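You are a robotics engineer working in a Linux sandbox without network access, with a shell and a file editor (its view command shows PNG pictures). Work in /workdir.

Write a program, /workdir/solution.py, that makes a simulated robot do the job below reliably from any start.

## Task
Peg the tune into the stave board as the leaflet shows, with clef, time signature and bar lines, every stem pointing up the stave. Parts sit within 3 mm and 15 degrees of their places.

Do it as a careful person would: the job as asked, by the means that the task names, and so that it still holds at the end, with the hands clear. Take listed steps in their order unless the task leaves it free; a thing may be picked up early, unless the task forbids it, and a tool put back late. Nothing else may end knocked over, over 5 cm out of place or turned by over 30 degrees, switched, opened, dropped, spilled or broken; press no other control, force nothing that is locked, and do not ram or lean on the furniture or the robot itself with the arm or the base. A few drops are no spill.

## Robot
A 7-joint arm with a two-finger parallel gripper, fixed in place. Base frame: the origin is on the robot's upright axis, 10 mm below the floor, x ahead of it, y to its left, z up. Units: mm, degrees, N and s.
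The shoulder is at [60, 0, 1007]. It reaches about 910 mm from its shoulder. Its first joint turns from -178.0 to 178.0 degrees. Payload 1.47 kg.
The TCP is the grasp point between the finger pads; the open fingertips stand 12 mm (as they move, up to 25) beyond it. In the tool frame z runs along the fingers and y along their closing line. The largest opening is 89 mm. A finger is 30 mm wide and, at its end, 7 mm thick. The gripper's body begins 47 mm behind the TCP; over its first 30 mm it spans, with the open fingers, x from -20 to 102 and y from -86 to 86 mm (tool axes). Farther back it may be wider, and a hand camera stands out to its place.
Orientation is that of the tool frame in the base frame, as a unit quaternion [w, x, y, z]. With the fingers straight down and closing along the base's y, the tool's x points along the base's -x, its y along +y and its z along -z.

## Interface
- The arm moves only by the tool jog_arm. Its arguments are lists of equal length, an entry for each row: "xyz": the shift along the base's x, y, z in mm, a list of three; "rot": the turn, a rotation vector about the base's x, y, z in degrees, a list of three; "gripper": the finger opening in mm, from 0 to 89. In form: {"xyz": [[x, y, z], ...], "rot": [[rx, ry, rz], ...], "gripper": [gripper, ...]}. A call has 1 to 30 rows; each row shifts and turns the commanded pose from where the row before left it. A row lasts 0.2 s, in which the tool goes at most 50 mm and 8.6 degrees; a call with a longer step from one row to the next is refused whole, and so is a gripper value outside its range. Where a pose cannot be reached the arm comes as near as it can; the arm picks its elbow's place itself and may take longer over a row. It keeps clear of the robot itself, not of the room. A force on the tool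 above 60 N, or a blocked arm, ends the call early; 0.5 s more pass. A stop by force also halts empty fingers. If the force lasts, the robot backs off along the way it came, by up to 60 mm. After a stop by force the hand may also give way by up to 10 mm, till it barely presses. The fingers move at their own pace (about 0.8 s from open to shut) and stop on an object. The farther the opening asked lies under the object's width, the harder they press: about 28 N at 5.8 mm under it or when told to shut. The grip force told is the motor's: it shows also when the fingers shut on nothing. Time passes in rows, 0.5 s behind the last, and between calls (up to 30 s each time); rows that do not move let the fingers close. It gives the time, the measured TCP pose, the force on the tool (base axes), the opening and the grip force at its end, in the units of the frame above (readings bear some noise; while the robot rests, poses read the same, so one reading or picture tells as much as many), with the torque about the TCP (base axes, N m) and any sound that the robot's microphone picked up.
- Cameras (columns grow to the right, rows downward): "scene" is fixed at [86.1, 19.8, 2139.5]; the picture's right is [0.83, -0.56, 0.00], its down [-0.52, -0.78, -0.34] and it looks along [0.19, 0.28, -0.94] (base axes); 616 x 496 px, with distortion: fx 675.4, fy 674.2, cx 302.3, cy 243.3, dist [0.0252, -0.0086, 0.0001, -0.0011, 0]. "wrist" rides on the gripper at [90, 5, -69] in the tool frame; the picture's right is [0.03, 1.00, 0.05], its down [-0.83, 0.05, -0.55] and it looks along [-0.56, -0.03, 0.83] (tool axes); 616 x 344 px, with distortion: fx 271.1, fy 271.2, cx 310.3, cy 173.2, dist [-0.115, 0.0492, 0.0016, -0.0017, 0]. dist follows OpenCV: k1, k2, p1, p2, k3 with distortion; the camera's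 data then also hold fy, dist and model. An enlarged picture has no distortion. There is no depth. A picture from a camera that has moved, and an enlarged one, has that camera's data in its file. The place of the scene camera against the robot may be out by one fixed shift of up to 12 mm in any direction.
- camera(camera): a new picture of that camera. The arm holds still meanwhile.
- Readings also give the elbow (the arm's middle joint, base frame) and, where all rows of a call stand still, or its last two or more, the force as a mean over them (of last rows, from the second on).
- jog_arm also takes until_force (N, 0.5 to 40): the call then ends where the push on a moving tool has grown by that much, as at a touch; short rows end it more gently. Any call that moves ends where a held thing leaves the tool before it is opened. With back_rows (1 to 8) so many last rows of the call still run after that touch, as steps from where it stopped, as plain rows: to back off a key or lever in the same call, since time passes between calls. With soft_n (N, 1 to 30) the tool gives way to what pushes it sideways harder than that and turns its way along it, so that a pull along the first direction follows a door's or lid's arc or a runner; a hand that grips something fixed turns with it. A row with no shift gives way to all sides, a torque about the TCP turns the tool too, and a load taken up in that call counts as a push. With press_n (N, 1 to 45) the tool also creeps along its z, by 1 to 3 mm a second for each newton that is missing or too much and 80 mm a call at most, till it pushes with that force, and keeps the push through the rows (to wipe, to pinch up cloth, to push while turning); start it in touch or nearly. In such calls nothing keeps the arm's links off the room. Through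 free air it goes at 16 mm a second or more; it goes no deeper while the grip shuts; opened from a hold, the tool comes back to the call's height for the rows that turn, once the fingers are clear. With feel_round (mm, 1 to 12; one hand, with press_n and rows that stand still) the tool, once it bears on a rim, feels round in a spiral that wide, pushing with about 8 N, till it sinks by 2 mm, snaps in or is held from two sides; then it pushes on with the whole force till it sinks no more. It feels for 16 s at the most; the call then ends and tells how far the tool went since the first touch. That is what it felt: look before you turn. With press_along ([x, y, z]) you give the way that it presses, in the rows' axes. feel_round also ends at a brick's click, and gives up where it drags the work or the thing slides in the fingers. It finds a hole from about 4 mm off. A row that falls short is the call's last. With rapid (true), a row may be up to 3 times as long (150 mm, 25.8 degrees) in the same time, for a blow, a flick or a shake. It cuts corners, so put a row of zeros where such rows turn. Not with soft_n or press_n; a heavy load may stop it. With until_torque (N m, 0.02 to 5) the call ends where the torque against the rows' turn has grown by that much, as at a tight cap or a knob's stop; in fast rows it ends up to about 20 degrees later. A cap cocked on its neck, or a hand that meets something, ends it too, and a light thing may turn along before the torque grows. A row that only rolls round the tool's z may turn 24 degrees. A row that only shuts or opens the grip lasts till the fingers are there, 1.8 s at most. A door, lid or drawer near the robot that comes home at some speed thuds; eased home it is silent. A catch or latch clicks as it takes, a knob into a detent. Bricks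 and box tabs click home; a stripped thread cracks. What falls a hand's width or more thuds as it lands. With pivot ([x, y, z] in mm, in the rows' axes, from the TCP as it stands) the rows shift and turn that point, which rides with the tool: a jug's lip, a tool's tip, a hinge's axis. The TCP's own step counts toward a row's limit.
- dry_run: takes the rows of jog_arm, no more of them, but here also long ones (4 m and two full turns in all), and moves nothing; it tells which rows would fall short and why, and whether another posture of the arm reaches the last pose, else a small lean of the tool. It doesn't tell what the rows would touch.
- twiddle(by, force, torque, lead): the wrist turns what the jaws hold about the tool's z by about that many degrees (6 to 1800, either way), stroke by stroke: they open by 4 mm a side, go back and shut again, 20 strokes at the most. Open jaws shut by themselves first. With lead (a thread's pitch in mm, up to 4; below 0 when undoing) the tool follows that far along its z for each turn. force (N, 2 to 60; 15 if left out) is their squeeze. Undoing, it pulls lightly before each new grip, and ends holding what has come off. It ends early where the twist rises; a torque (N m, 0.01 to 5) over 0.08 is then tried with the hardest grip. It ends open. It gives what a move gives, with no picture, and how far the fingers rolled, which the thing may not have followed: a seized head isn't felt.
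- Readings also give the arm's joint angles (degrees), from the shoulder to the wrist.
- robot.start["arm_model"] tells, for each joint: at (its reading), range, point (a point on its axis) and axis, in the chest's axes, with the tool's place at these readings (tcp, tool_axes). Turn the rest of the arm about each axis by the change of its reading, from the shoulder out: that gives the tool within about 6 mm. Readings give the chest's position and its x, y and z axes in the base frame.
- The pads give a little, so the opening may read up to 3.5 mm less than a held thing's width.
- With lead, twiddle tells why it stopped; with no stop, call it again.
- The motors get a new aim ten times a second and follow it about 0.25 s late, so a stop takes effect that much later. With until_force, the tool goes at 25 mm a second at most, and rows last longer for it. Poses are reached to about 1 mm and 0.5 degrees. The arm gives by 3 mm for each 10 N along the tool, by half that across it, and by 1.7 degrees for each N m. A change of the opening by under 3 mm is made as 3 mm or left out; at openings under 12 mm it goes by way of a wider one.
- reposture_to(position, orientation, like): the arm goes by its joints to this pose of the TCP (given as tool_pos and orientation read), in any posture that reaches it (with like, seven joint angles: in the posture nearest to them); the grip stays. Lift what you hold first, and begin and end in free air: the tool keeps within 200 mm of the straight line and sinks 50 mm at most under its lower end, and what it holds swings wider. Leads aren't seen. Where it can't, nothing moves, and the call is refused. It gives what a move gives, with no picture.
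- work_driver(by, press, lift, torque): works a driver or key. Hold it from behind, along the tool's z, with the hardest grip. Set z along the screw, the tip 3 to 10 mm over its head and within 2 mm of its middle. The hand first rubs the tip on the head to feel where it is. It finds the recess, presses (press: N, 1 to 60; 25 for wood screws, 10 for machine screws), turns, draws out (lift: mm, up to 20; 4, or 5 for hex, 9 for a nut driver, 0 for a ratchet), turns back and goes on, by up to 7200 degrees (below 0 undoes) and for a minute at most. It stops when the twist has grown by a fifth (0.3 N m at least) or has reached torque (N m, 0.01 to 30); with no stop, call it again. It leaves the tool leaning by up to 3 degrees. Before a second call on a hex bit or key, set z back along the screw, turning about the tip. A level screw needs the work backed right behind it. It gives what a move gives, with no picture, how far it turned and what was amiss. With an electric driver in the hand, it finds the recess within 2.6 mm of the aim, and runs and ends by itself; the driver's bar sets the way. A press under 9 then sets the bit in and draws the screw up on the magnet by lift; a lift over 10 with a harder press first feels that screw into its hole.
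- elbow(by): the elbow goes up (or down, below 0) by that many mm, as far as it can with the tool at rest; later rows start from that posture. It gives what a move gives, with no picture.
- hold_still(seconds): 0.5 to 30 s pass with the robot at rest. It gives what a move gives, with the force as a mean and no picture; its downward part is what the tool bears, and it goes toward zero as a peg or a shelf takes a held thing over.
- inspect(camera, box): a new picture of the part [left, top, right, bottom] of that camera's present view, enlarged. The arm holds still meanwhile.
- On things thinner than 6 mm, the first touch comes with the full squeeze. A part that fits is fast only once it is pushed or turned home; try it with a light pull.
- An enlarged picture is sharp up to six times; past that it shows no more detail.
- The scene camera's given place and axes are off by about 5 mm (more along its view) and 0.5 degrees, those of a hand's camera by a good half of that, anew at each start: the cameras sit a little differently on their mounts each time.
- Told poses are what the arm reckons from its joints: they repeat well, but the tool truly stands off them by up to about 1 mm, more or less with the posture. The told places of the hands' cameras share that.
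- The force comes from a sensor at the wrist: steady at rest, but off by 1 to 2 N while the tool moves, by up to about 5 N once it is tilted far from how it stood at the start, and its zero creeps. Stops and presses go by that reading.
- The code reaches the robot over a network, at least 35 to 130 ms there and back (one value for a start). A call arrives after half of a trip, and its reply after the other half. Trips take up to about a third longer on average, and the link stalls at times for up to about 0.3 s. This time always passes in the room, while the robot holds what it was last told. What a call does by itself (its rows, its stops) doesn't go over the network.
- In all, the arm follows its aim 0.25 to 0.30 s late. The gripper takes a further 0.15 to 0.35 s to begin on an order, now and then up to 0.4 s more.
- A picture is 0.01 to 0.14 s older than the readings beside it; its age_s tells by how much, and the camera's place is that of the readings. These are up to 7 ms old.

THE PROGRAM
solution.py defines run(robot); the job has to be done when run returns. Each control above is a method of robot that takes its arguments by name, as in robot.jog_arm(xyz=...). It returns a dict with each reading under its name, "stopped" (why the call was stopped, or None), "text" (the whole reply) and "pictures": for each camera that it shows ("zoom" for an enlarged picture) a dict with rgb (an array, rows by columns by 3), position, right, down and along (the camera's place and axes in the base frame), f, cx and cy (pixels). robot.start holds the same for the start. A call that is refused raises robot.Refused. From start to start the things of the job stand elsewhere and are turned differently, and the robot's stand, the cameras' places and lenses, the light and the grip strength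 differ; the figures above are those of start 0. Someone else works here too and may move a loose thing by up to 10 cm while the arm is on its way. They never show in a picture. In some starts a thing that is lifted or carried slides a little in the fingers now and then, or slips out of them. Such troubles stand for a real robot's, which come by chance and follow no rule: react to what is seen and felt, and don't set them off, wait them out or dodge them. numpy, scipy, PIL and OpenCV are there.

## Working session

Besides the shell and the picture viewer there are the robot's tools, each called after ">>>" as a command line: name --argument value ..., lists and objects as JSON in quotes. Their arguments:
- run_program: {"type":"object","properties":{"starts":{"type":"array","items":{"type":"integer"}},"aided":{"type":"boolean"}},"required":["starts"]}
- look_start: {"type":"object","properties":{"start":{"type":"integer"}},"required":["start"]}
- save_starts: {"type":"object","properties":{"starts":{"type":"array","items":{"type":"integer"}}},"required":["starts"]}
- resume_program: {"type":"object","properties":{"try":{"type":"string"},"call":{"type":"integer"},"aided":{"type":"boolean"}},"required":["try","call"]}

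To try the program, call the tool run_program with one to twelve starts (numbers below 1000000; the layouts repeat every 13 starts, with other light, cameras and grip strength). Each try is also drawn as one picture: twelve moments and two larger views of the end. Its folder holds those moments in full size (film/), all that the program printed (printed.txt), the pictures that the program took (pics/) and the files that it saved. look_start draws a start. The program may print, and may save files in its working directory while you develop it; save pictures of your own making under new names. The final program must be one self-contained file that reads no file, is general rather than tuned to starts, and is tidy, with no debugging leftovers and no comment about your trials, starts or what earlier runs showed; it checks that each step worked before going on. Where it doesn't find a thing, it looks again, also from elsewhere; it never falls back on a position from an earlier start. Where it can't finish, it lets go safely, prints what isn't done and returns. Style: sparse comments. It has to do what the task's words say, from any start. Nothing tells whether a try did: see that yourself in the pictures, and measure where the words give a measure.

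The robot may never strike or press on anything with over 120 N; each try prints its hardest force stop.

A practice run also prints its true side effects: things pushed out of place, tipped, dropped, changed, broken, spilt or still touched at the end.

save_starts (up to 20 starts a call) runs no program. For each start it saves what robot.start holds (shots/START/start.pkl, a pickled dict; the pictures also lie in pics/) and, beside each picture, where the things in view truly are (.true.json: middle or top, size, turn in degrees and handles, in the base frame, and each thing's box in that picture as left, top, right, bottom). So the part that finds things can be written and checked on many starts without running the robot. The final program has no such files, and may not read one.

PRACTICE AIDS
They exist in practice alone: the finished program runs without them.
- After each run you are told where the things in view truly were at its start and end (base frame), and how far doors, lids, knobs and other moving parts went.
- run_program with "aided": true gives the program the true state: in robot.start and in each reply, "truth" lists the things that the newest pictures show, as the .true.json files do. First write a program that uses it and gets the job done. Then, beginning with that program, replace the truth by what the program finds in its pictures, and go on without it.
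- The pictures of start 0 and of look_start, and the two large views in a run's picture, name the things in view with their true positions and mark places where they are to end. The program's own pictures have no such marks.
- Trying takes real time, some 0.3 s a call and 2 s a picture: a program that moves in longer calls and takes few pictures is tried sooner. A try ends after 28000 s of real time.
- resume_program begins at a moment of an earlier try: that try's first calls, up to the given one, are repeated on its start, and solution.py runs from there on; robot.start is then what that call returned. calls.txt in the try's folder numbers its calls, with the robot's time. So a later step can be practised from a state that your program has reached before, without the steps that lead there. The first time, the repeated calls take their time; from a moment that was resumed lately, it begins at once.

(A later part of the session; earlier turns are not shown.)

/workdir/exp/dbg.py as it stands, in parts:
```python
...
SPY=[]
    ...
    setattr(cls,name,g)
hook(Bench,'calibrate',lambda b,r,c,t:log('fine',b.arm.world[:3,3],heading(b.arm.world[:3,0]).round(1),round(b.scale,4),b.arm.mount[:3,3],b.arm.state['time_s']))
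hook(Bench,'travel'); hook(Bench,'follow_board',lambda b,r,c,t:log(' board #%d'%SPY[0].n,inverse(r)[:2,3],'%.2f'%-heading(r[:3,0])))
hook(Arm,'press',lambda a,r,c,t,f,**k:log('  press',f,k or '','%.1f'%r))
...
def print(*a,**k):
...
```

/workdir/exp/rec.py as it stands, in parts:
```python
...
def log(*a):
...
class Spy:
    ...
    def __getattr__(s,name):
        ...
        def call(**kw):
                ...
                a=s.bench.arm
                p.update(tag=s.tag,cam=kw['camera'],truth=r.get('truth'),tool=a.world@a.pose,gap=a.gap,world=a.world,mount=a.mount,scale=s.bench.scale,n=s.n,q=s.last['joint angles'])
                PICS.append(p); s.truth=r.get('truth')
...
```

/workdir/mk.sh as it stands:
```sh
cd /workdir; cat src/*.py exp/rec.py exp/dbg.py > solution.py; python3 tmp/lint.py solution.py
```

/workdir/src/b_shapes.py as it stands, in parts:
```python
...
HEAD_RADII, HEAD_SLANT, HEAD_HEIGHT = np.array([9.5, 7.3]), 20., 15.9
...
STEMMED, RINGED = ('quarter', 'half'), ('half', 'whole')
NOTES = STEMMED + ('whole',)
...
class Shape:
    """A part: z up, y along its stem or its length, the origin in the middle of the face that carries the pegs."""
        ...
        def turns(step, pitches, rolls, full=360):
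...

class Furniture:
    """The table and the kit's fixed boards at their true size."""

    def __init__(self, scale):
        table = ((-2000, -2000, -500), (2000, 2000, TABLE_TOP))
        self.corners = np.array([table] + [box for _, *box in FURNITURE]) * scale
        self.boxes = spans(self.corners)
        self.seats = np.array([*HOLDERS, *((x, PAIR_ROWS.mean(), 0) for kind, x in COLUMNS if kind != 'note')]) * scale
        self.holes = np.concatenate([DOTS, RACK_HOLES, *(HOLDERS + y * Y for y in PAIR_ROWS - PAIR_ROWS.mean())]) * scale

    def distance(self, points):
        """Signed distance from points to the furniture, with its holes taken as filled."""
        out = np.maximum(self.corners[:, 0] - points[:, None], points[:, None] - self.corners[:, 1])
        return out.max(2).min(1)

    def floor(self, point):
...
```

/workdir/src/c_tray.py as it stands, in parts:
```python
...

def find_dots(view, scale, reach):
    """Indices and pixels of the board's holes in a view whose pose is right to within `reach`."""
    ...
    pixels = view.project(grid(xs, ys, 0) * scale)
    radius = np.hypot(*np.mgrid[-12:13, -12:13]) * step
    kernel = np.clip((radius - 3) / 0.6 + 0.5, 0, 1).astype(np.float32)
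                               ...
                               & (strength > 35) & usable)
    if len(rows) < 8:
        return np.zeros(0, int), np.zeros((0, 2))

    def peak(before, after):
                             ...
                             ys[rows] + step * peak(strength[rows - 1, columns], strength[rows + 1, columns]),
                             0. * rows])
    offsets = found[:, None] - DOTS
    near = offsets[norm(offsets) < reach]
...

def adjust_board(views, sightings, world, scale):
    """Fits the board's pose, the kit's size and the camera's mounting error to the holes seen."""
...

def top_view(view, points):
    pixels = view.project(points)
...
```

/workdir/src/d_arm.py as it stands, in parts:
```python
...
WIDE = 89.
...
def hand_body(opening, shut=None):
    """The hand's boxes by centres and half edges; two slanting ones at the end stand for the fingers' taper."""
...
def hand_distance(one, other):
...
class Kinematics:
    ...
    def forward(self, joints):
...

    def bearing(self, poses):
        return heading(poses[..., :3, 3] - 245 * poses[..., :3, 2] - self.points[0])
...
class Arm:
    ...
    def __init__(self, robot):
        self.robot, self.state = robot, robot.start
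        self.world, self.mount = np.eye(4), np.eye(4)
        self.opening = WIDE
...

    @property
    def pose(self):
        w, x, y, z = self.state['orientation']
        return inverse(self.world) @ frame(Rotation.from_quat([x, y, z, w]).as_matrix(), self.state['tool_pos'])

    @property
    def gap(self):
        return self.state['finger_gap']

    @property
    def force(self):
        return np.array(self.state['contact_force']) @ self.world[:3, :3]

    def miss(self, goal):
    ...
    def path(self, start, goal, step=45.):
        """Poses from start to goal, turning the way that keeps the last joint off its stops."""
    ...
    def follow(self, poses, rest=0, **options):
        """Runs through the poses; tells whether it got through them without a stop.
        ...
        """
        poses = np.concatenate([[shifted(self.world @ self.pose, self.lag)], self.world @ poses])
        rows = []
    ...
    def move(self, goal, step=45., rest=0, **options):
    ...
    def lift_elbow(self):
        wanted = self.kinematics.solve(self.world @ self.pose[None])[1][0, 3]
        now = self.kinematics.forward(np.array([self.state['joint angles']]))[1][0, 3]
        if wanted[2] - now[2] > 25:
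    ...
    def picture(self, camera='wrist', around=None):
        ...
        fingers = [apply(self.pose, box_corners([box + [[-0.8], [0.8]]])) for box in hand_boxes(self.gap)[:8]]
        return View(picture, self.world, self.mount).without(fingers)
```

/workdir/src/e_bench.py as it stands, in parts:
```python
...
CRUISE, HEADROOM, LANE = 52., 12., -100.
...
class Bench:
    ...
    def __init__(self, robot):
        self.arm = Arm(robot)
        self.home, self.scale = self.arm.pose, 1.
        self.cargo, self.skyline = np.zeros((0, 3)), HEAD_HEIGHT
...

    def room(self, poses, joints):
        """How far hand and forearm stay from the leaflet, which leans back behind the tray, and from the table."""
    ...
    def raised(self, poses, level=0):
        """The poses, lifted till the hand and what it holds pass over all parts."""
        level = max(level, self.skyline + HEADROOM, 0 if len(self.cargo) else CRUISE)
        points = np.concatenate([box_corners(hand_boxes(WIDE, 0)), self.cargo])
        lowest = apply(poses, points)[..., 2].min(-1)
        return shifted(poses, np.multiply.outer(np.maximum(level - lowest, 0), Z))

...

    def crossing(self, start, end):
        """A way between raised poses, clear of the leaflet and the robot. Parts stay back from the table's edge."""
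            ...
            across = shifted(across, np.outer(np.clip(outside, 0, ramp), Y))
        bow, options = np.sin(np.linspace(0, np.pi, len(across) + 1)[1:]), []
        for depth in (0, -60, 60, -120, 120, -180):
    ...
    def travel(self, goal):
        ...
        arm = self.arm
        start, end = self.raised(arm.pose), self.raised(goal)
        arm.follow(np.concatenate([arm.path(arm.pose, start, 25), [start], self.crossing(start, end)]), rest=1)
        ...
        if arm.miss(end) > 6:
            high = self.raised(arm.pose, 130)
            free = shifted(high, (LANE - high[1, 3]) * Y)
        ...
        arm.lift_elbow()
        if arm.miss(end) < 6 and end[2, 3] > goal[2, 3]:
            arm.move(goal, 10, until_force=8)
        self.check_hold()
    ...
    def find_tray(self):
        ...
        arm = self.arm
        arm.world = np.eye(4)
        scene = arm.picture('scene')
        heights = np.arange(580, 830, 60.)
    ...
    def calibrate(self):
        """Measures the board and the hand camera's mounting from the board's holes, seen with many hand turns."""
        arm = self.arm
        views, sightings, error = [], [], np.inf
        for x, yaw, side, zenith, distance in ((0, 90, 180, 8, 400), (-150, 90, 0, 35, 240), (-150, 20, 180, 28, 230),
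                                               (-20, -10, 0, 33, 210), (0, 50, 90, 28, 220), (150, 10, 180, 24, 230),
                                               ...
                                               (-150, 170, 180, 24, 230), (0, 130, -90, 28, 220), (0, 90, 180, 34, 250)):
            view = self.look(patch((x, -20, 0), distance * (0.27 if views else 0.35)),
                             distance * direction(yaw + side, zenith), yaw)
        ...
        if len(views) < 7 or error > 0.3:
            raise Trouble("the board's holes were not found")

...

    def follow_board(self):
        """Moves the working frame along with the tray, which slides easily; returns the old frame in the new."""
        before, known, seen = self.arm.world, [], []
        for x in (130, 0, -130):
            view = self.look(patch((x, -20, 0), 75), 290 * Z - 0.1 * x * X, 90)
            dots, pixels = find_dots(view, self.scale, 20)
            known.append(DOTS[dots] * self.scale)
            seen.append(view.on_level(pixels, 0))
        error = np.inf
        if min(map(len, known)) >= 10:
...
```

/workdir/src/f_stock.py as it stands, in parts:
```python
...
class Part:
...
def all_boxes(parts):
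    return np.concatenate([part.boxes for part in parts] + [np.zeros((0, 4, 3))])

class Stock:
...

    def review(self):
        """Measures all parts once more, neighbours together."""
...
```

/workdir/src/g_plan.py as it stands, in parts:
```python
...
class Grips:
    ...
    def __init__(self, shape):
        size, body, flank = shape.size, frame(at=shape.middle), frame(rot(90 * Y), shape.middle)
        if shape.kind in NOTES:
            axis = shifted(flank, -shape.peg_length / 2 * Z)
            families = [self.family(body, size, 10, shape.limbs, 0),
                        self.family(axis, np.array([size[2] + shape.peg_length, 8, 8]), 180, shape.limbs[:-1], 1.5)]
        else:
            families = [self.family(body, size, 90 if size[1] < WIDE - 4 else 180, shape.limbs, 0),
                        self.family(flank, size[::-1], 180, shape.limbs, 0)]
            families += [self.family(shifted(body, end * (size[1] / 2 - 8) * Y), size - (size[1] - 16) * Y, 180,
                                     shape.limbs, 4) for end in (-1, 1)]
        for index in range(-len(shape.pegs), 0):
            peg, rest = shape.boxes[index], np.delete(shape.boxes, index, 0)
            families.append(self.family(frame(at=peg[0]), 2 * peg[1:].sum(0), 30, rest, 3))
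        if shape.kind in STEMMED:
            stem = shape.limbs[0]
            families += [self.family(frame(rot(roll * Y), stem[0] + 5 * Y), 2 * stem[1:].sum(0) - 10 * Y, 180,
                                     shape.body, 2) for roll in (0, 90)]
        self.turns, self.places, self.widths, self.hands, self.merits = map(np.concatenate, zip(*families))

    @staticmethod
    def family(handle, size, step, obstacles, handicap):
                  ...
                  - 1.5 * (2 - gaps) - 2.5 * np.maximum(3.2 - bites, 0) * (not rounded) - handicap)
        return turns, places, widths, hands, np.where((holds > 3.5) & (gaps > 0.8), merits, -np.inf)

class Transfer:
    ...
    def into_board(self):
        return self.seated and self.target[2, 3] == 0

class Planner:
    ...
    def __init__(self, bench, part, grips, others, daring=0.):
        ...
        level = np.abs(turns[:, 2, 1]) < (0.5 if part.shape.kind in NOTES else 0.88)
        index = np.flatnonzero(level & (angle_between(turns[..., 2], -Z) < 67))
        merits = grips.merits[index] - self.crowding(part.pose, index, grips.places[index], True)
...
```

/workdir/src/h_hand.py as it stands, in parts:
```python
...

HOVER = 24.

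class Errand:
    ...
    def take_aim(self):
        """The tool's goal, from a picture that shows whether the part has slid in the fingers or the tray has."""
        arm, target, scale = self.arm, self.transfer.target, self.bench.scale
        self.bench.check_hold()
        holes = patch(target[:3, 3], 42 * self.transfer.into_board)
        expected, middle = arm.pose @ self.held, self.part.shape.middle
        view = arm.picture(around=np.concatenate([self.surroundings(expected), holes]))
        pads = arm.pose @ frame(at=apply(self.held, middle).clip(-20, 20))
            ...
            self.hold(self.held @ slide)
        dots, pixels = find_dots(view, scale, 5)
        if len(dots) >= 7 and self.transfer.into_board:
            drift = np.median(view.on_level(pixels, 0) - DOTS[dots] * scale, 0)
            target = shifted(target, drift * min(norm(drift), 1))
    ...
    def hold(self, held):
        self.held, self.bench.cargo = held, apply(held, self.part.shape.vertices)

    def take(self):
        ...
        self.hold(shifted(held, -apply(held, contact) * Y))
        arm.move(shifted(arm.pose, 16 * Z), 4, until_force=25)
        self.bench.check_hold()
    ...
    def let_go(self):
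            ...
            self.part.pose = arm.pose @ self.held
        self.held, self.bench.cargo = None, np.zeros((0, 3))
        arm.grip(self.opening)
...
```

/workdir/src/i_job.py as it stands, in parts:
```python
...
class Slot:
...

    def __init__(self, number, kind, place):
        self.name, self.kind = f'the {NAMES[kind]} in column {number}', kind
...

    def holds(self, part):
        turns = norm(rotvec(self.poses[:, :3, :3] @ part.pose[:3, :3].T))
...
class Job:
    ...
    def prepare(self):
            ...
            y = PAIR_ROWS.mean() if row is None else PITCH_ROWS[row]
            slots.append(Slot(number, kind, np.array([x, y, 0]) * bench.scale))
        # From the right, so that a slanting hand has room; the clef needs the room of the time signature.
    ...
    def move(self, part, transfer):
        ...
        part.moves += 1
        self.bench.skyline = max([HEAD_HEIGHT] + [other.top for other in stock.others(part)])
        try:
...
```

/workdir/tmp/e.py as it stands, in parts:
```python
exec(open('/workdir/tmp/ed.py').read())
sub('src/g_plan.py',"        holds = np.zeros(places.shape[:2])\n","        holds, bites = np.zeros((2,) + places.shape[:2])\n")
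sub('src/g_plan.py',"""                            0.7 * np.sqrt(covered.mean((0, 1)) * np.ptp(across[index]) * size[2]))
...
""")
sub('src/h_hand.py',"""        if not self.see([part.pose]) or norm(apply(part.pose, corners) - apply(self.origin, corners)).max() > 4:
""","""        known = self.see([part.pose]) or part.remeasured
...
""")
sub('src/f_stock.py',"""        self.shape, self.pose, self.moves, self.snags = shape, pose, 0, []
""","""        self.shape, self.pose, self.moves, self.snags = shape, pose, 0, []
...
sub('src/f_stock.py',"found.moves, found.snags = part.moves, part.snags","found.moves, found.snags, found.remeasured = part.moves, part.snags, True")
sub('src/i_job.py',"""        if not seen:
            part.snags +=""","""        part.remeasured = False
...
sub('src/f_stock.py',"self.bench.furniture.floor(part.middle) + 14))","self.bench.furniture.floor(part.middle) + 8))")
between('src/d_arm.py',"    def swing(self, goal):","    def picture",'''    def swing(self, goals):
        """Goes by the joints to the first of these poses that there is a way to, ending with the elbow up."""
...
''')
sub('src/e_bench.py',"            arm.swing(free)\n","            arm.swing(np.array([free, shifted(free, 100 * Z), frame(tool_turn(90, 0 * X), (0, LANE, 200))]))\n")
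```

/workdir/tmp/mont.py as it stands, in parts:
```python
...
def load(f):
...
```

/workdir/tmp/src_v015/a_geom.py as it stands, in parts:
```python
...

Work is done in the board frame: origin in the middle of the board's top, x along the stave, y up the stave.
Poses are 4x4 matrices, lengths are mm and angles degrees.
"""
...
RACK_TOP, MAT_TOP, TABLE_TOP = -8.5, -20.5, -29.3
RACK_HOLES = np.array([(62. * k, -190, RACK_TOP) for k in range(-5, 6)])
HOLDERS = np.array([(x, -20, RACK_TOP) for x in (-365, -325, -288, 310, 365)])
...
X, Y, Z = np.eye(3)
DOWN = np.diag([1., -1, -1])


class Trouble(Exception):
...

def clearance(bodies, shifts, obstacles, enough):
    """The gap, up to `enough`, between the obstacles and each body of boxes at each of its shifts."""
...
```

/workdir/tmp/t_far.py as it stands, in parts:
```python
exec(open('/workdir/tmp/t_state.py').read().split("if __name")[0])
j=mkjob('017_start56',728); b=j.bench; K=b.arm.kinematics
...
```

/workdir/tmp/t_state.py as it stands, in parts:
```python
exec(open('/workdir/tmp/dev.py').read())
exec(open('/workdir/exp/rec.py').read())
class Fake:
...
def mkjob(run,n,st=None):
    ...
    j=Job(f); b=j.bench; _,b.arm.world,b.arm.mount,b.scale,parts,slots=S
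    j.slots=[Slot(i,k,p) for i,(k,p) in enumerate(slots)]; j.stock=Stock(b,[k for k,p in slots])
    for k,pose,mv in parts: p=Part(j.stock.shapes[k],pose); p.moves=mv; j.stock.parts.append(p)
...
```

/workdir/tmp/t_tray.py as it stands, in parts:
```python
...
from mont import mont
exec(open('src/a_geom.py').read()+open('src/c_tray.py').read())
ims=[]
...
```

```bash
cd /workdir && cp -r src tmp/src_v017 && cat tmp/ed.py && cat > tmp/e1.py <<'EOF'
exec(open('/workdir/tmp/ed.py').read())
# geometry
sub('src/a_geom.py','''Work is done in the board frame: origin in the middle of the board's top, x along the stave, y up the stave.
''','''The working frame rides on the tray: its origin is in the middle of the board's top as first seen, with x along the
stave and y up the stave. ''')
sub('src/a_geom.py','''def clearance(''','''def vertical_range(boxes):
    centres, extents = boxes[..., 0, 2], np.abs(boxes[..., 1:, 2]).sum(-1)
    return (centres - extents).min(-1), (centres + extents).max(-1)


def clearance(''')
# furniture
between('src/b_shapes.py','class Furniture:','    def distance(self, points):','''class Furniture:
    """The table, the tray and the stave board at their true size."""

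    def __init__(self, scale, board=np.eye(4)):
        table = ((-2000, -2000, -500), (2000, 2000, TABLE_TOP))
        self.corners = np.array([table] + [box for _, *box in FURNITURE]) * scale
        self.corners[-1] += board[:3, 3]
        self.boxes = spans(self.corners)
        pairs = np.array([(x, PAIR_ROWS.mean(), 0) for kind, x in COLUMNS if kind != 'note'])
        self.seats = np.concatenate([HOLDERS * scale, apply(board, pairs * scale)])
        self.dots = apply(board, DOTS * scale)
        spare = np.concatenate([RACK_HOLES, *(HOLDERS + y * Y for y in PAIR_ROWS - PAIR_ROWS.mean())])
        self.holes = np.concatenate([self.dots, spare * scale])

''')
# dots
between('src/c_tray.py','def find_dots(','    radius = np.hypot','''def find_dots(view, holes, scale, reach):
    """Indices and pixels of the holes in one level face, in a view whose pose is right to within `reach`."""
    step, holes = 0.4, holes / scale
    xs, ys = (np.arange(values.min() - 35, values.max() + 35, step) for values in holes.T[:2])
    pixels = view.project(grid(xs, ys, holes[0, 2]) * scale)
''')
sub('src/c_tray.py','''    if len(rows) < 8:
        return np.zeros(0, int), np.zeros((0, 2))
''','')
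sub('src/c_tray.py','''                             0. * rows])
    offsets = found[:, None] - DOTS''','''                             holes[0 * rows, 2]])
    offsets = found[:, None] - holes''')
between('src/c_tray.py','def adjust_board(','def top_view(','''def adjust_board(sightings, kinematics, world, scale):
    """Fits the board's pose, the kit's size, the camera's mounting error and the joints' zero errors to holes seen."""
    postures = np.array([posture for posture, *_ in sightings])
    spreads = np.repeat([3, 3, 0.4, 0.1], [1, 3, 3, 7])

    def unpack(p):
        return world @ frame(rot(p[3] * Z), p[:3]), scale * (1 + p[4] / 100), frame(rot(p[8:11]), p[5:8]), p[11:18]

    def residuals(p):
        new_world, new_scale, mount, offsets = unpack(p)
        origins = inverse(new_world) @ kinematics.deviation(postures, offsets)
        out = [p[4:18] / spreads, p[18:] / 0.15]
        for (_, view, dots, pixels), origin, play in zip(sightings, origins, p[18:].reshape(-1, 3)):
            view.pose = shifted(origin @ view.told @ mount, play)
            out.append((view.project(DOTS[dots] * new_scale) - pixels).ravel() / 0.3)
        return np.concatenate(out)

    result = least_squares(residuals, np.zeros(18 + 3 * len(sightings)), loss='soft_l1', f_scale=2)
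    return *unpack(result.x), 0.3 * np.median(np.abs(result.fun))


''')
# arm
sub('src/d_arm.py','''    def bearing(self''','''    def deviation(self, joints, offsets):
        """What takes the reckoned hand to the true one, if the joints' readings are short by these offsets."""
        return self.forward(joints + offsets)[0] @ inverse(self.forward(joints)[0])

    def bearing(self''')
sub('src/d_arm.py','self.world, self.mount = np.eye(4), np.eye(4)','self.world, self.mount, self.offsets = np.eye(4), np.eye(4), np.zeros(7)')
sub('src/d_arm.py','''    @property
    def pose(self):
        w, x, y, z = self.state['orientation']
        return inverse(self.world) @''','''    @property
    def joints(self):
        return np.array(self.state['joint angles'])

    @property
    def origin(self):
        """The working frame as the arm reckons it in its present posture."""
        return inverse(self.kinematics.deviation(self.joints[None], self.offsets)[0]) @ self.world

    @property
    def pose(self):
        w, x, y, z = self.state['orientation']
        return inverse(self.origin) @''')
sub('src/d_arm.py','[[shifted(self.world @ self.pose, self.lag)], self.world @ poses]','[[shifted(self.origin @ self.pose, self.lag)], self.origin @ poses]')
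sub('src/d_arm.py',"np.array([self.state['joint angles']])","self.joints[None]")
sub('src/d_arm.py','View(picture, self.world, self.mount)','View(picture, self.origin, self.mount)')
# bench
between('src/e_bench.py','        self.home, self.scale','    def room(','''        self.home, self.scale, self.board = self.arm.pose, 1., np.eye(4)
        self.cargo = self.loose = NO_BOXES

    @property
    def furniture(self):
        return Furniture(self.scale, self.board)

    @property
    def obstacles(self):
        return np.concatenate([self.furniture.boxes, self.loose])

''')
sub('src/a_geom.py','''DOWN = np.diag([1., -1, -1])
''','''DOWN = np.diag([1., -1, -1])
NO_BOXES = np.zeros((0, 4, 3))
''')
between('src/e_bench.py','        level = max(level, self.skyline','        return shifted(poses, np.multiply','''        skyline = max(vertical_range(self.obstacles)[1], HEAD_HEIGHT)
        level = max(level, skyline + HEADROOM, 0 if len(self.cargo) else CRUISE)
        lowest = vertical_range(placed(poses, np.concatenate([hand_body(WIDE, 0), self.cargo])))[0]
''')
between('src/e_bench.py','    def crossing(','        bow, options','''    def inward(self, pose):
        """A low way from a pose to the lane behind the rack: a part is not carried high near the table's edge."""
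        if not len(self.cargo):
            return pose[None]
        distance = LANE * self.scale - apply(pose, self.cargo[0, 0])[1]
        way, lifts = shifted(pose, np.outer(np.arange(0, max(distance, 1), 12), Y)), np.arange(0, 70, 2)
        bodies = placed(way, np.concatenate([hand_body(self.arm.gap), self.cargo]))
        blocked = clearance(bodies, np.tile(np.outer(lifts, Z), (len(way), 1, 1)), self.obstacles, 6) < 5
        needed = np.maximum.accumulate(ndimage.maximum_filter1d((blocked * (lifts + 2)).max(1), 3))
        way = shifted(way, np.outer(needed, Z))
        reached = np.isfinite(np.cumsum(self.strain(way) + self.strain(self.raised(way))))
        return np.concatenate([[pose], way[reached & (distance > 12)]])

    def crossing(self, start, end):
        """A way between raised poses, clear of the leaflet and the robot."""
        across = self.raised(self.arm.path(start, end))
''')
between('src/e_bench.py','        start, end = self.raised(arm.pose)','            high = self.raised','''        leaving, arriving = self.inward(arm.pose), self.inward(goal)[::-1]
        start, end = self.raised(leaving[-1]), self.raised(arriving[0])
        arm.follow(np.concatenate([leaving[1:], arm.path(leaving[-1], start, 25), [start], self.crossing(start, end)]),
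                   rest=1)
        self.check_hold()
        if arm.miss(end) > 6 or abs(arm.joints[2]) > 110 and not len(self.cargo):
''')
sub('src/e_bench.py','''        if arm.miss(end) < 6 and end[2, 3] > goal[2, 3]:
            arm.move(goal, 10, until_force=8)''','''        if arm.miss(end) < 6 and hand_distance(end, goal) > 0:
            arm.follow(np.concatenate([arm.path(arm.pose, arriving[0], 10), arriving[1:]]), until_force=8)''')
between('src/e_bench.py','        """Measures the board and the hand','        for x, yaw, side','''        """Measures the board and the arm's own errors from the board's holes, seen with many hand turns."""
        arm = self.arm
        sightings, error = [], np.inf
''')
between('src/e_bench.py','            view = self.look(patch((x, -20, 0), distance','            raise Trouble("the board','''            view = self.look(patch((x, -20, 0), distance * (0.27 if sightings else 0.35)),
                             distance * direction(yaw + side, zenith), yaw)
            dots, pixels = find_dots(view, DOTS * self.scale, self.scale, 25 if len(sightings) < 2 else 12)
            if len(dots) < 14:
                continue
            sightings.append((arm.joints, view, dots, pixels))
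            if len(sightings) >= 2:
                arm.world, self.scale, arm.mount, arm.offsets, error = adjust_board(sightings, arm.kinematics,
                                                                                    arm.world, self.scale)
            else:
                offset = (view.on_level(pixels, 0) - DOTS[dots] * self.scale).mean(0)
                arm.world = arm.world @ frame(at=offset)
        if len(sightings) < 7 or error > 0.3:
''')
sub('src/e_bench.py','''            arm.world = np.eye(4)
            aside''','''            arm.world = self.board = np.eye(4)
            aside''')
s=open('src/e_bench.py').read(); s=s[:s.index('    def follow_board')]+'''    def slide_of(self, holes, xs, radius, least):
        """How the thing with these holes has slid, from pictures over the xs; None if they do not show it."""
        known, seen, (_, y, z) = [], [], holes.mean(0)
        for x in xs:
            view = self.look(patch((x, y, z), radius), 290 * Z - 0.1 * x * X, 90)
            dots, pixels = find_dots(view, holes, self.scale, 20)
            if len(dots) < least:
                return None
            known.append(holes[dots])
            seen.append(view.on_level(pixels, z))
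        known, seen = np.concatenate(known), np.concatenate(seen)
        turn = rot(np.angle(np.vdot(*[(dots - dots.mean(0)) @ (1, 1j, 0) for dots in (known, seen)]), True) * Z)
        slide = frame(turn, seen.mean(0) - turn @ known.mean(0))
        return slide if np.median(norm(apply(slide, known) - seen)) < 0.7 else None

    def follow_board(self):
        """Finds the board and the tray, which both slide easily; tells how board and table moved against the tray."""
        world, board, rack = self.arm.world, self.board, RACK_HOLES * self.scale
        slide = self.slide_of(self.furniture.dots, (130, 0, -130), 75, 10)
        if slide is None:
            self.find_board()
        else:
            self.board = slide @ board
        if slide is None or norm(apply(slide, DOTS) - DOTS).max() > 1:
            slide = self.slide_of(rack, (-180, 180), 85, 2)
            if slide is not None and norm(apply(slide, rack) - rack).max() > 1:
                self.arm.world, self.board = self.arm.world @ slide, inverse(slide) @ self.board
        return self.board @ inverse(board), inverse(self.arm.world) @ world
'''
open('src/e_bench.py','w').write(s)
# stock
between('src/f_stock.py','    def follow_board(self):','    def review(','''    def follow_board(self):
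        furniture = self.bench.furniture
        board_change, table_change = self.bench.follow_board()
        for part in self.parts:
            floor = furniture.floor(part.middle) / self.bench.scale
            if not TABLE_TOP + 1 < floor < -1:
                part.pose = (board_change if floor > MAT_TOP else table_change) @ part.pose

''')
sub('src/f_stock.py','''    @property
    def top(self):
        return apply(self.pose, self.shape.vertices)[:, 2].max()

''','')
sub('src/f_stock.py','[np.zeros((0, 4, 3))]','[NO_BOXES]')
# hand
sub('src/h_hand.py','HOVER = 24.','HOVER = 17.')
sub('src/h_hand.py','shifted(arm.pose, 16 * Z)','shifted(arm.pose, HOVER * Z)')
sub('src/h_hand.py','''        arm, target, scale = self.arm, self.transfer.target, self.bench.scale
        self.bench.check_hold()
        holes = patch(''','''        arm, target, holes = self.arm, self.transfer.target, self.bench.furniture.dots
        self.bench.check_hold()
        around = patch(''')
sub('src/h_hand.py','self.surroundings(expected), holes]','self.surroundings(expected), around]')
sub('src/h_hand.py','find_dots(view, scale, 5)','find_dots(view, holes, self.bench.scale, 5)')
sub('src/h_hand.py','DOTS[dots] * scale','holes[dots]')
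sub('src/h_hand.py','apply(held, self.part.shape.vertices)','placed(held, self.part.shape.boxes)')
sub('src/h_hand.py','None, np.zeros((0, 3))','None, NO_BOXES')
sub('src/g_plan.py','self.target[2, 3] == 0','self.target[2, 3] > -1')
# job
between('src/i_job.py','    def __init__(self, number, kind, place):','    def holds(','''    def __init__(self, bench, number, kind, place):
        self.bench, self.name, self.kind = bench, f'the {NAMES[kind]} in column {number}', kind
        self.on_board = frame(rot(np.outer((0, 180) if kind in ('whole', 'bar') else (0,), Z)), place)

    @property
    def poses(self):
        return self.bench.board @ self.on_board

''')
sub('src/i_job.py','Slot(number, kind,','Slot(bench, number, kind,')
sub('src/i_job.py','self.bench.skyline = max([HEAD_HEIGHT] + [other.top for other in stock.others(part)])','self.bench.loose = all_boxes(stock.others(part))')
# skewed grips
sub('src/g_plan.py','''        self.turns, self.places, self.widths, self.hands, self.merits = map(np.concatenate, zip(*families))
''','''        if shape.kind in NOTES:
            skews = [direction(azimuth, zenith) for zenith in (20, 40, 65) for azimuth in range(0, 360, 45)]
        else:
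            skews = [closing for angle in (-40, -20, 20, 40) for closing in (direction(angle), direction(90, angle))]
        families += [self.skewed(shape, closing) for closing in skews]
        self.turns, self.places, self.widths, self.hands, self.merits = map(np.concatenate, zip(*families))

    def skewed(self, shape, closing):
        """Last resorts for a part at the edge of reach: grasps across its corners, which hold it or turn it."""
        stemmed = shape.kind in STEMMED
        points = shape.points[(shape.owner != 1) | (not stemmed)] - shape.middle
        along = points[norm(np.cross(points, closing)) < 22] @ closing
        side = unit(np.cross(Y, closing))
        handle = frame(np.column_stack([closing, side, np.cross(closing, side)]),
                       shape.middle + closing * (along.min() + along.max()) / 2)
        return self.family(handle, np.array([np.ptp(along), 10, 10]), 180, shape.limbs[:stemmed], 10)
''')
sub('src/g_plan.py','''        index = np.flatnonzero(level & (angle_between(turns[..., 2], -Z) < 67))''','''        index = np.flatnonzero(level & (angle_between(turns[..., 2], -Z) < 67) & (grips.merits.max(1) > -3 * daring))''')
sub('tmp/t_state.py','Slot(i,k,p)','Slot(b,i,k,p)')
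sub('exp/dbg.py',"log(' board #%d'%SPY[0].n,inverse(r)[:2,3],'%.2f'%-heading(r[:3,0]))","log(' board #%d'%SPY[0].n,b.board[:2,3],'%.2f'%heading(b.board[:3,0]),'tray',inverse(r[1])[:2,3],'%.2f'%-heading(r[1][:3,0]))")
sub('exp/dbg.py',"b.arm.mount[:3,3],b.arm.state","b.arm.mount[:3,3],b.arm.offsets,b.arm.state")
sub('exp/rec.py',"tool=a.world@a.pose,gap=a.gap,world=a.world,","tool=a.origin@a.pose,gap=a.gap,world=a.origin,board=s.bench.board,")
EOF
python3 tmp/e1.py && sh mk.sh && python3 tmp/t_state.py 017_start56 728 && cat > tmp/t_rack.py <<'EOF'
exec(open('/workdir/tmp/dev.py').read())
for run in sys.argv[1:]:
    ps=pickle.load(open(f'runs/{run}/pics.pkl','rb')); out=[]
    for p in ps:
        if p['tag']=='search' and len(out)<8:
            p['rgb']=cv2.imdecode(p['png'],1); v=mkview(p); H=RACK_HOLES*p['scale']; d,px=find_dots(v,H,p['scale'],20)
            vis=v.shows(v.project(H),12).sum()
            if vis>3: out.append('%d:%d/%d%s'%(p['n'],len(d),vis,(v.on_level(px,H[0,2])-H[d]).mean(0)[:2].round(1) if len(d) else ''))
    print(run,*out)
EOF
python3 tmp/t_rack.py 017_start55 017_start52 017_start53 017_start56 017_start58 015_start17 014_start0 014_start3 014_start12
```

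```text
def sub(path, old, new):
    path='/workdir/'+path; s=open(path).read(); assert s.count(old)==1,(path,old,s.count(old)); open(path,'w').write(s.replace(old,new))
def between(path, a, b, new):
    path='/workdir/'+path; s=open(path).read(); assert s.count(a)==1,(path,a,s.count(a)); i=s.index(a); j=s.index(b,i+1) if b else len(s); open(path,'w').write(s[:i]+new+s[j:])
lint ok
017_start56 1 2 h0 L -7.0 | h1 B 4.6
017_start55 52:4/4[-0.9 -0. ] 54:7/7[-0.7  0.1] 57:7/7[0.1 0.3] 60:4/4[-0.4  0.2] 277:4/4[5.4 3.8] 279:7/7[5.7 3.2] 281:7/7[5.8 1.4] 283:4/4[5.8 1. ]
017_start52 47:4/4[-0.6  0.3] 49:7/7[-0.7  0.2] 51:7/7[-0.2  0.1] 53:4/4[-0.6  0.2]
017_start53 47:4/4[-0.5  0.3] 50:7/7[-0.5  0.3] 52:7/7[-0.5  0.2] 55:4/4[-0.6  0.2]
017_start56 47:4/4[-0.7  0.2] 49:6/6[-0.7  0.5] 51:7/6[-0.5  0.6] 53:4/4[-0.4  0.6] 242:4/4[-0.4  0.2] 244:7/6[-0.8  0.5] 247:6/6[-0.7  0.4] 249:4/4[-0.1  0. ]
017_start58 48:4/4[-0.4  0.2] 50:7/7[-0.9 -0.3] 52:7/7[-0.7  0.4] 55:4/4[-1.   0.2]
015_start17 50:4/4[-0.5  0.3] 52:7/6[-0.6  0.2] 54:6/6[-0.6 -0. ] 56:4/4[-0.5 -0. ] 412:4/4[-0.4  0.3] 414:7/7[-0.5  0. ] 416:6/6[-0.1 -0.1] 418:4/4[-0.2 -0. ]
014_start0 51:4/4[-0.7  0.6] 53:7/7[-0.5  0.4] 55:7/6[-0.5  0.1] 57:4/4[-0.4  0.3]
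014_start3 49:4/4[0.2 0.6] 51:7/7[0.1 0.6] 53:7/7[-0.2  1. ] 56:4/4[-0.8  0.7] 203:7/7[-0.6  0.2] 206:4/4[-1.   0.4]
014_start12 47:4/4[-0.4  1. ] 49:6/7[0.  0.8] 51:6/7[-0.2  0.6] 53:4/4[-0.2  0.2]
```

```bash
cd /workdir && cat > tmp/e2.py <<'EOF'
exec(open('/workdir/tmp/ed.py').read())
sub('src/a_geom.py','(62. * k, -190, RACK_TOP)','(62 * k - 0.5, -189.7, RACK_TOP)')
sub('src/e_bench.py','hand_distance(end, goal) > 0:','hand_distance(end, goal) > 0.5:')
EOF
python3 tmp/e2.py; cat > tmp/t_inw.py <<'EOF'
exec(open('/workdir/tmp/t_state.py').read().split("if __name")[0])
import resource
t0=time.time(); j=mkjob(sys.argv[1],int(sys.argv[2])); b=j.bench; print('grips %.1fs'%(time.time()-t0),resource.getrusage(0).ru_maxrss//1024)
b.arm.state=dict(b.arm.state)
for i in range(45):
    t0=time.time(); p,t=j.choose(); t1=time.time()
    if not p: break
    b.loose=all_boxes(j.stock.others(p)); held=inverse(t.grip); b.cargo=placed(held,p.shape.boxes); b.arm.state['finger_gap']=t.width
    o=[]
    for T in (p.pose@t.grip,t.target@t.grip):
        w=b.inward(shifted(T,HOVER*Z)); P=apply(w@held,p.shape.vertices)
        o.append('y%d>%d z%s'%(P[0,:,1].mean(),P[-1,:,1].mean(),' '.join('%d'%z for z in P[...,2].min(1))))
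    print(p.shape.kind[:2],'%.1f'%t.merit,' || '.join(o),'top %d'%apply(b.raised(w[-1])@held,p.shape.vertices)[:,2].min(),'%.1f %.2fs'%(t1-t0,time.time()-t1)); b.cargo=NO_BOXES
    p.pose=t.target; p.moves+=1
EOF
python3 tmp/t_inw.py 017_start56 170
```

```text
grips 10.8s 565
wh 10.3 y-222>-102 z-2 -2 -2 -2 -2 -2 -2 -2 -2 -2 -2 -2 || y-24>-24 z7 top 31 0.6 0.03s
ba 10.4 y-20>-20 z0 || y4>4 z7 top 31 0.3 0.02s
qu 9.7 y-206>-98 z-2 -2 -2 -2 -2 -2 -2 -2 -2 -2 -2 || y-12>-12 z7 top 31 0.6 0.03s
qu 4.5 y-254>-110 z-12 -12 -12 -6 -2 -2 -2 -2 -2 -2 -2 -2 -2 -2 || y-197>-101 z8 8 8 8 8 8 8 8 8 8 top 32 3.7 0.03s
qu 6.3 y-197>-101 z8 8 8 8 8 8 8 8 8 8 || y-12>-12 z7 top 31 0.2 0.02s
qu 9.7 y-113>-101 z-3 0 0 || y-197>-101 z8 8 8 8 8 8 8 8 8 8 top 34 3.6 0.02s
qu 6.4 y-197>-101 z8 8 8 8 8 8 8 8 8 8 || y-2>-2 z7 top 31 0.2 0.02s
qu 10.0 y-105>-105 z-3 || y-22>-22 z7 top 31 3.9 0.02s
ba 10.0 y-20>-20 z0 || y4>4 z7 top 31 0.2 0.02s
ha 9.9 y-14>-14 z-12 || y-12>-12 z7 top 31 0.6 0.02s
ba 9.7 y-20>-20 z0 || y4>4 z7 top 31 0.6 0.02s
qu 9.7 y-186>-102 z-3 -3 -3 -3 -3 -3 -3 -3 -3 || y-197>-101 z8 8 8 8 8 8 8 8 8 8 top 32 7.5 0.02s
qu 6.0 y-197>-101 z8 8 8 8 8 8 8 8 8 8 || y-12>-12 z7 top 31 0.6 0.02s
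qu 6.6 y-180>-108 z-2 -2 -2 -2 -2 -2 -2 -2 || y-185>-101 z8 8 8 8 8 8 8 8 8 top 28 5.8 0.02s
qu 4.7 y-185>-101 z8 8 8 8 8 8 8 8 8 || y-187>-103 z-1 -1 -1 -1 -1 -1 0 0 0 top 27 2.9 0.03s
qu 10.0 y-187>-103 z-1 -1 -1 -1 -1 -1 0 0 0 || y-22>-22 z7 top 27 0.9 0.02s
qu 4.2 y-253>-109 z-11 -11 -11 -5 -1 -1 -1 -1 -1 -1 -1 -1 -1 -1 || y-185>-101 z8 8 8 8 8 8 8 8 8 top 28 4.4 0.03s
qu 4.7 y-185>-101 z8 8 8 8 8 8 8 8 8 || y-187>-103 z-1 -1 -1 -1 -1 -1 0 0 0 top 27 2.9 0.03s
qu 10.0 y-187>-103 z-1 -1 -1 -1 -1 -1 0 0 0 || y-22>-22 z7 top 27 1.1 0.02s
qu 0.3 y-255>-99 z-12 -12 -12 -12 -2 -2 -2 -2 -2 -2 -2 -2 -2 -2 -2 || y-152>-104 z8 8 8 8 8 8 top 29 2.5 0.03s
qu 3.2 y-152>-104 z8 8 8 8 8 8 || y-22>-22 z7 top 27 2.6 0.02s
cl 9.9 y-20>-20 z-1 || y4>4 z7 top 27 0.5 0.02s
ti 6.4 y76>76 z-3 || y4>4 z7 top 27 0.5 0.02s
ha -7.0 y45>45 z-11 || y-187>-103 z8 8 8 8 8 8 8 8 8 top 28 4.0 0.02s
ha 4.8 y-187>-103 z8 8 8 8 8 8 8 8 8 || y-2>-2 z7 top 27 0.2 0.02s
```

```bash
cd /workdir && cat > tmp/t_mem.py <<'EOF'
exec(open('/workdir/tmp/dev.py').read())
import resource
r=lambda:resource.getrusage(0).ru_maxrss//1024
print(r()); G=[]
for k in CONVINCING:
    g=Grips(Shape(k,.95)); G.append(g); print(k,g.places.shape,g.places.nbytes>>20,'usable rows',np.isfinite(g.merits.max(1)).sum(),r())
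EOF
python3 tmp/t_mem.py; free -m
```

```text
98
quarter (7344, 357, 3) 60 usable rows 6304 283
half (7344, 357, 3) 60 usable rows 6304 424
whole (7056, 357, 3) 57 usable rows 6740 515
clef (3456, 357, 3) 28 usable rows 2620 515
time (3600, 357, 3) 29 usable rows 2816 515
bar (3600, 357, 3) 29 usable rows 2992 553
               total        used        free      shared  buff/cache   available
Mem:            3984         321        3029          13         856        3662
Swap:              0           0           0
```

```bash
cd /workdir && cat > tmp/e2.py <<'EOF'
exec(open('/workdir/tmp/ed.py').read())
sub('src/g_plan.py','''        return turns, places, widths, hands, np.where((holds > 3.5) & (gaps > 0.8), merits, -np.inf)''','''        merits[(holds < 3.5) | (gaps < 0.8)] = -np.inf
        keep = np.isfinite(merits.max(1))
        return turns[keep], np.float32(places[keep]), widths[keep], hands[keep], np.float32(merits[keep])''')
EOF
python3 tmp/e2.py; python3 tmp/t_mem.py; sh mk.sh; python3 tmp/t_state.py 017_start56 170
```

```text
98
quarter (6304, 357, 3) 25 usable rows 6304 282
half (6304, 357, 3) 25 usable rows 6304 354
whole (6740, 357, 3) 27 usable rows 6740 392
clef (2620, 357, 3) 10 usable rows 2620 392
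time (2816, 357, 3) 11 usable rows 2816 392
bar (2992, 357, 3) 12 usable rows 2992 392
lint ok
017_start56 0 25 w0 B 10.3 | b0 B 10.4 | q0 B 9.7 | q0 L 4.5 | q1 B 6.3 | q0 L 9.7 | q1 B 6.4 | q0 B 10.0 | b0 B 10.0 | h0 B 9.9 | b0 B 9.7 | q0 L 9.7 | q1 B 6.0 | q0 L 6.6 | q1 S 4.7 | q2 B 10.0 | q0 L 4.2 | q1 S 4.7 | q2 B 10.0 | q0 L 0.3 | q1 B 3.2 | c0 B 9.9 | t0 B 6.4 | h0 L -7.0 | h1 B 4.8
```

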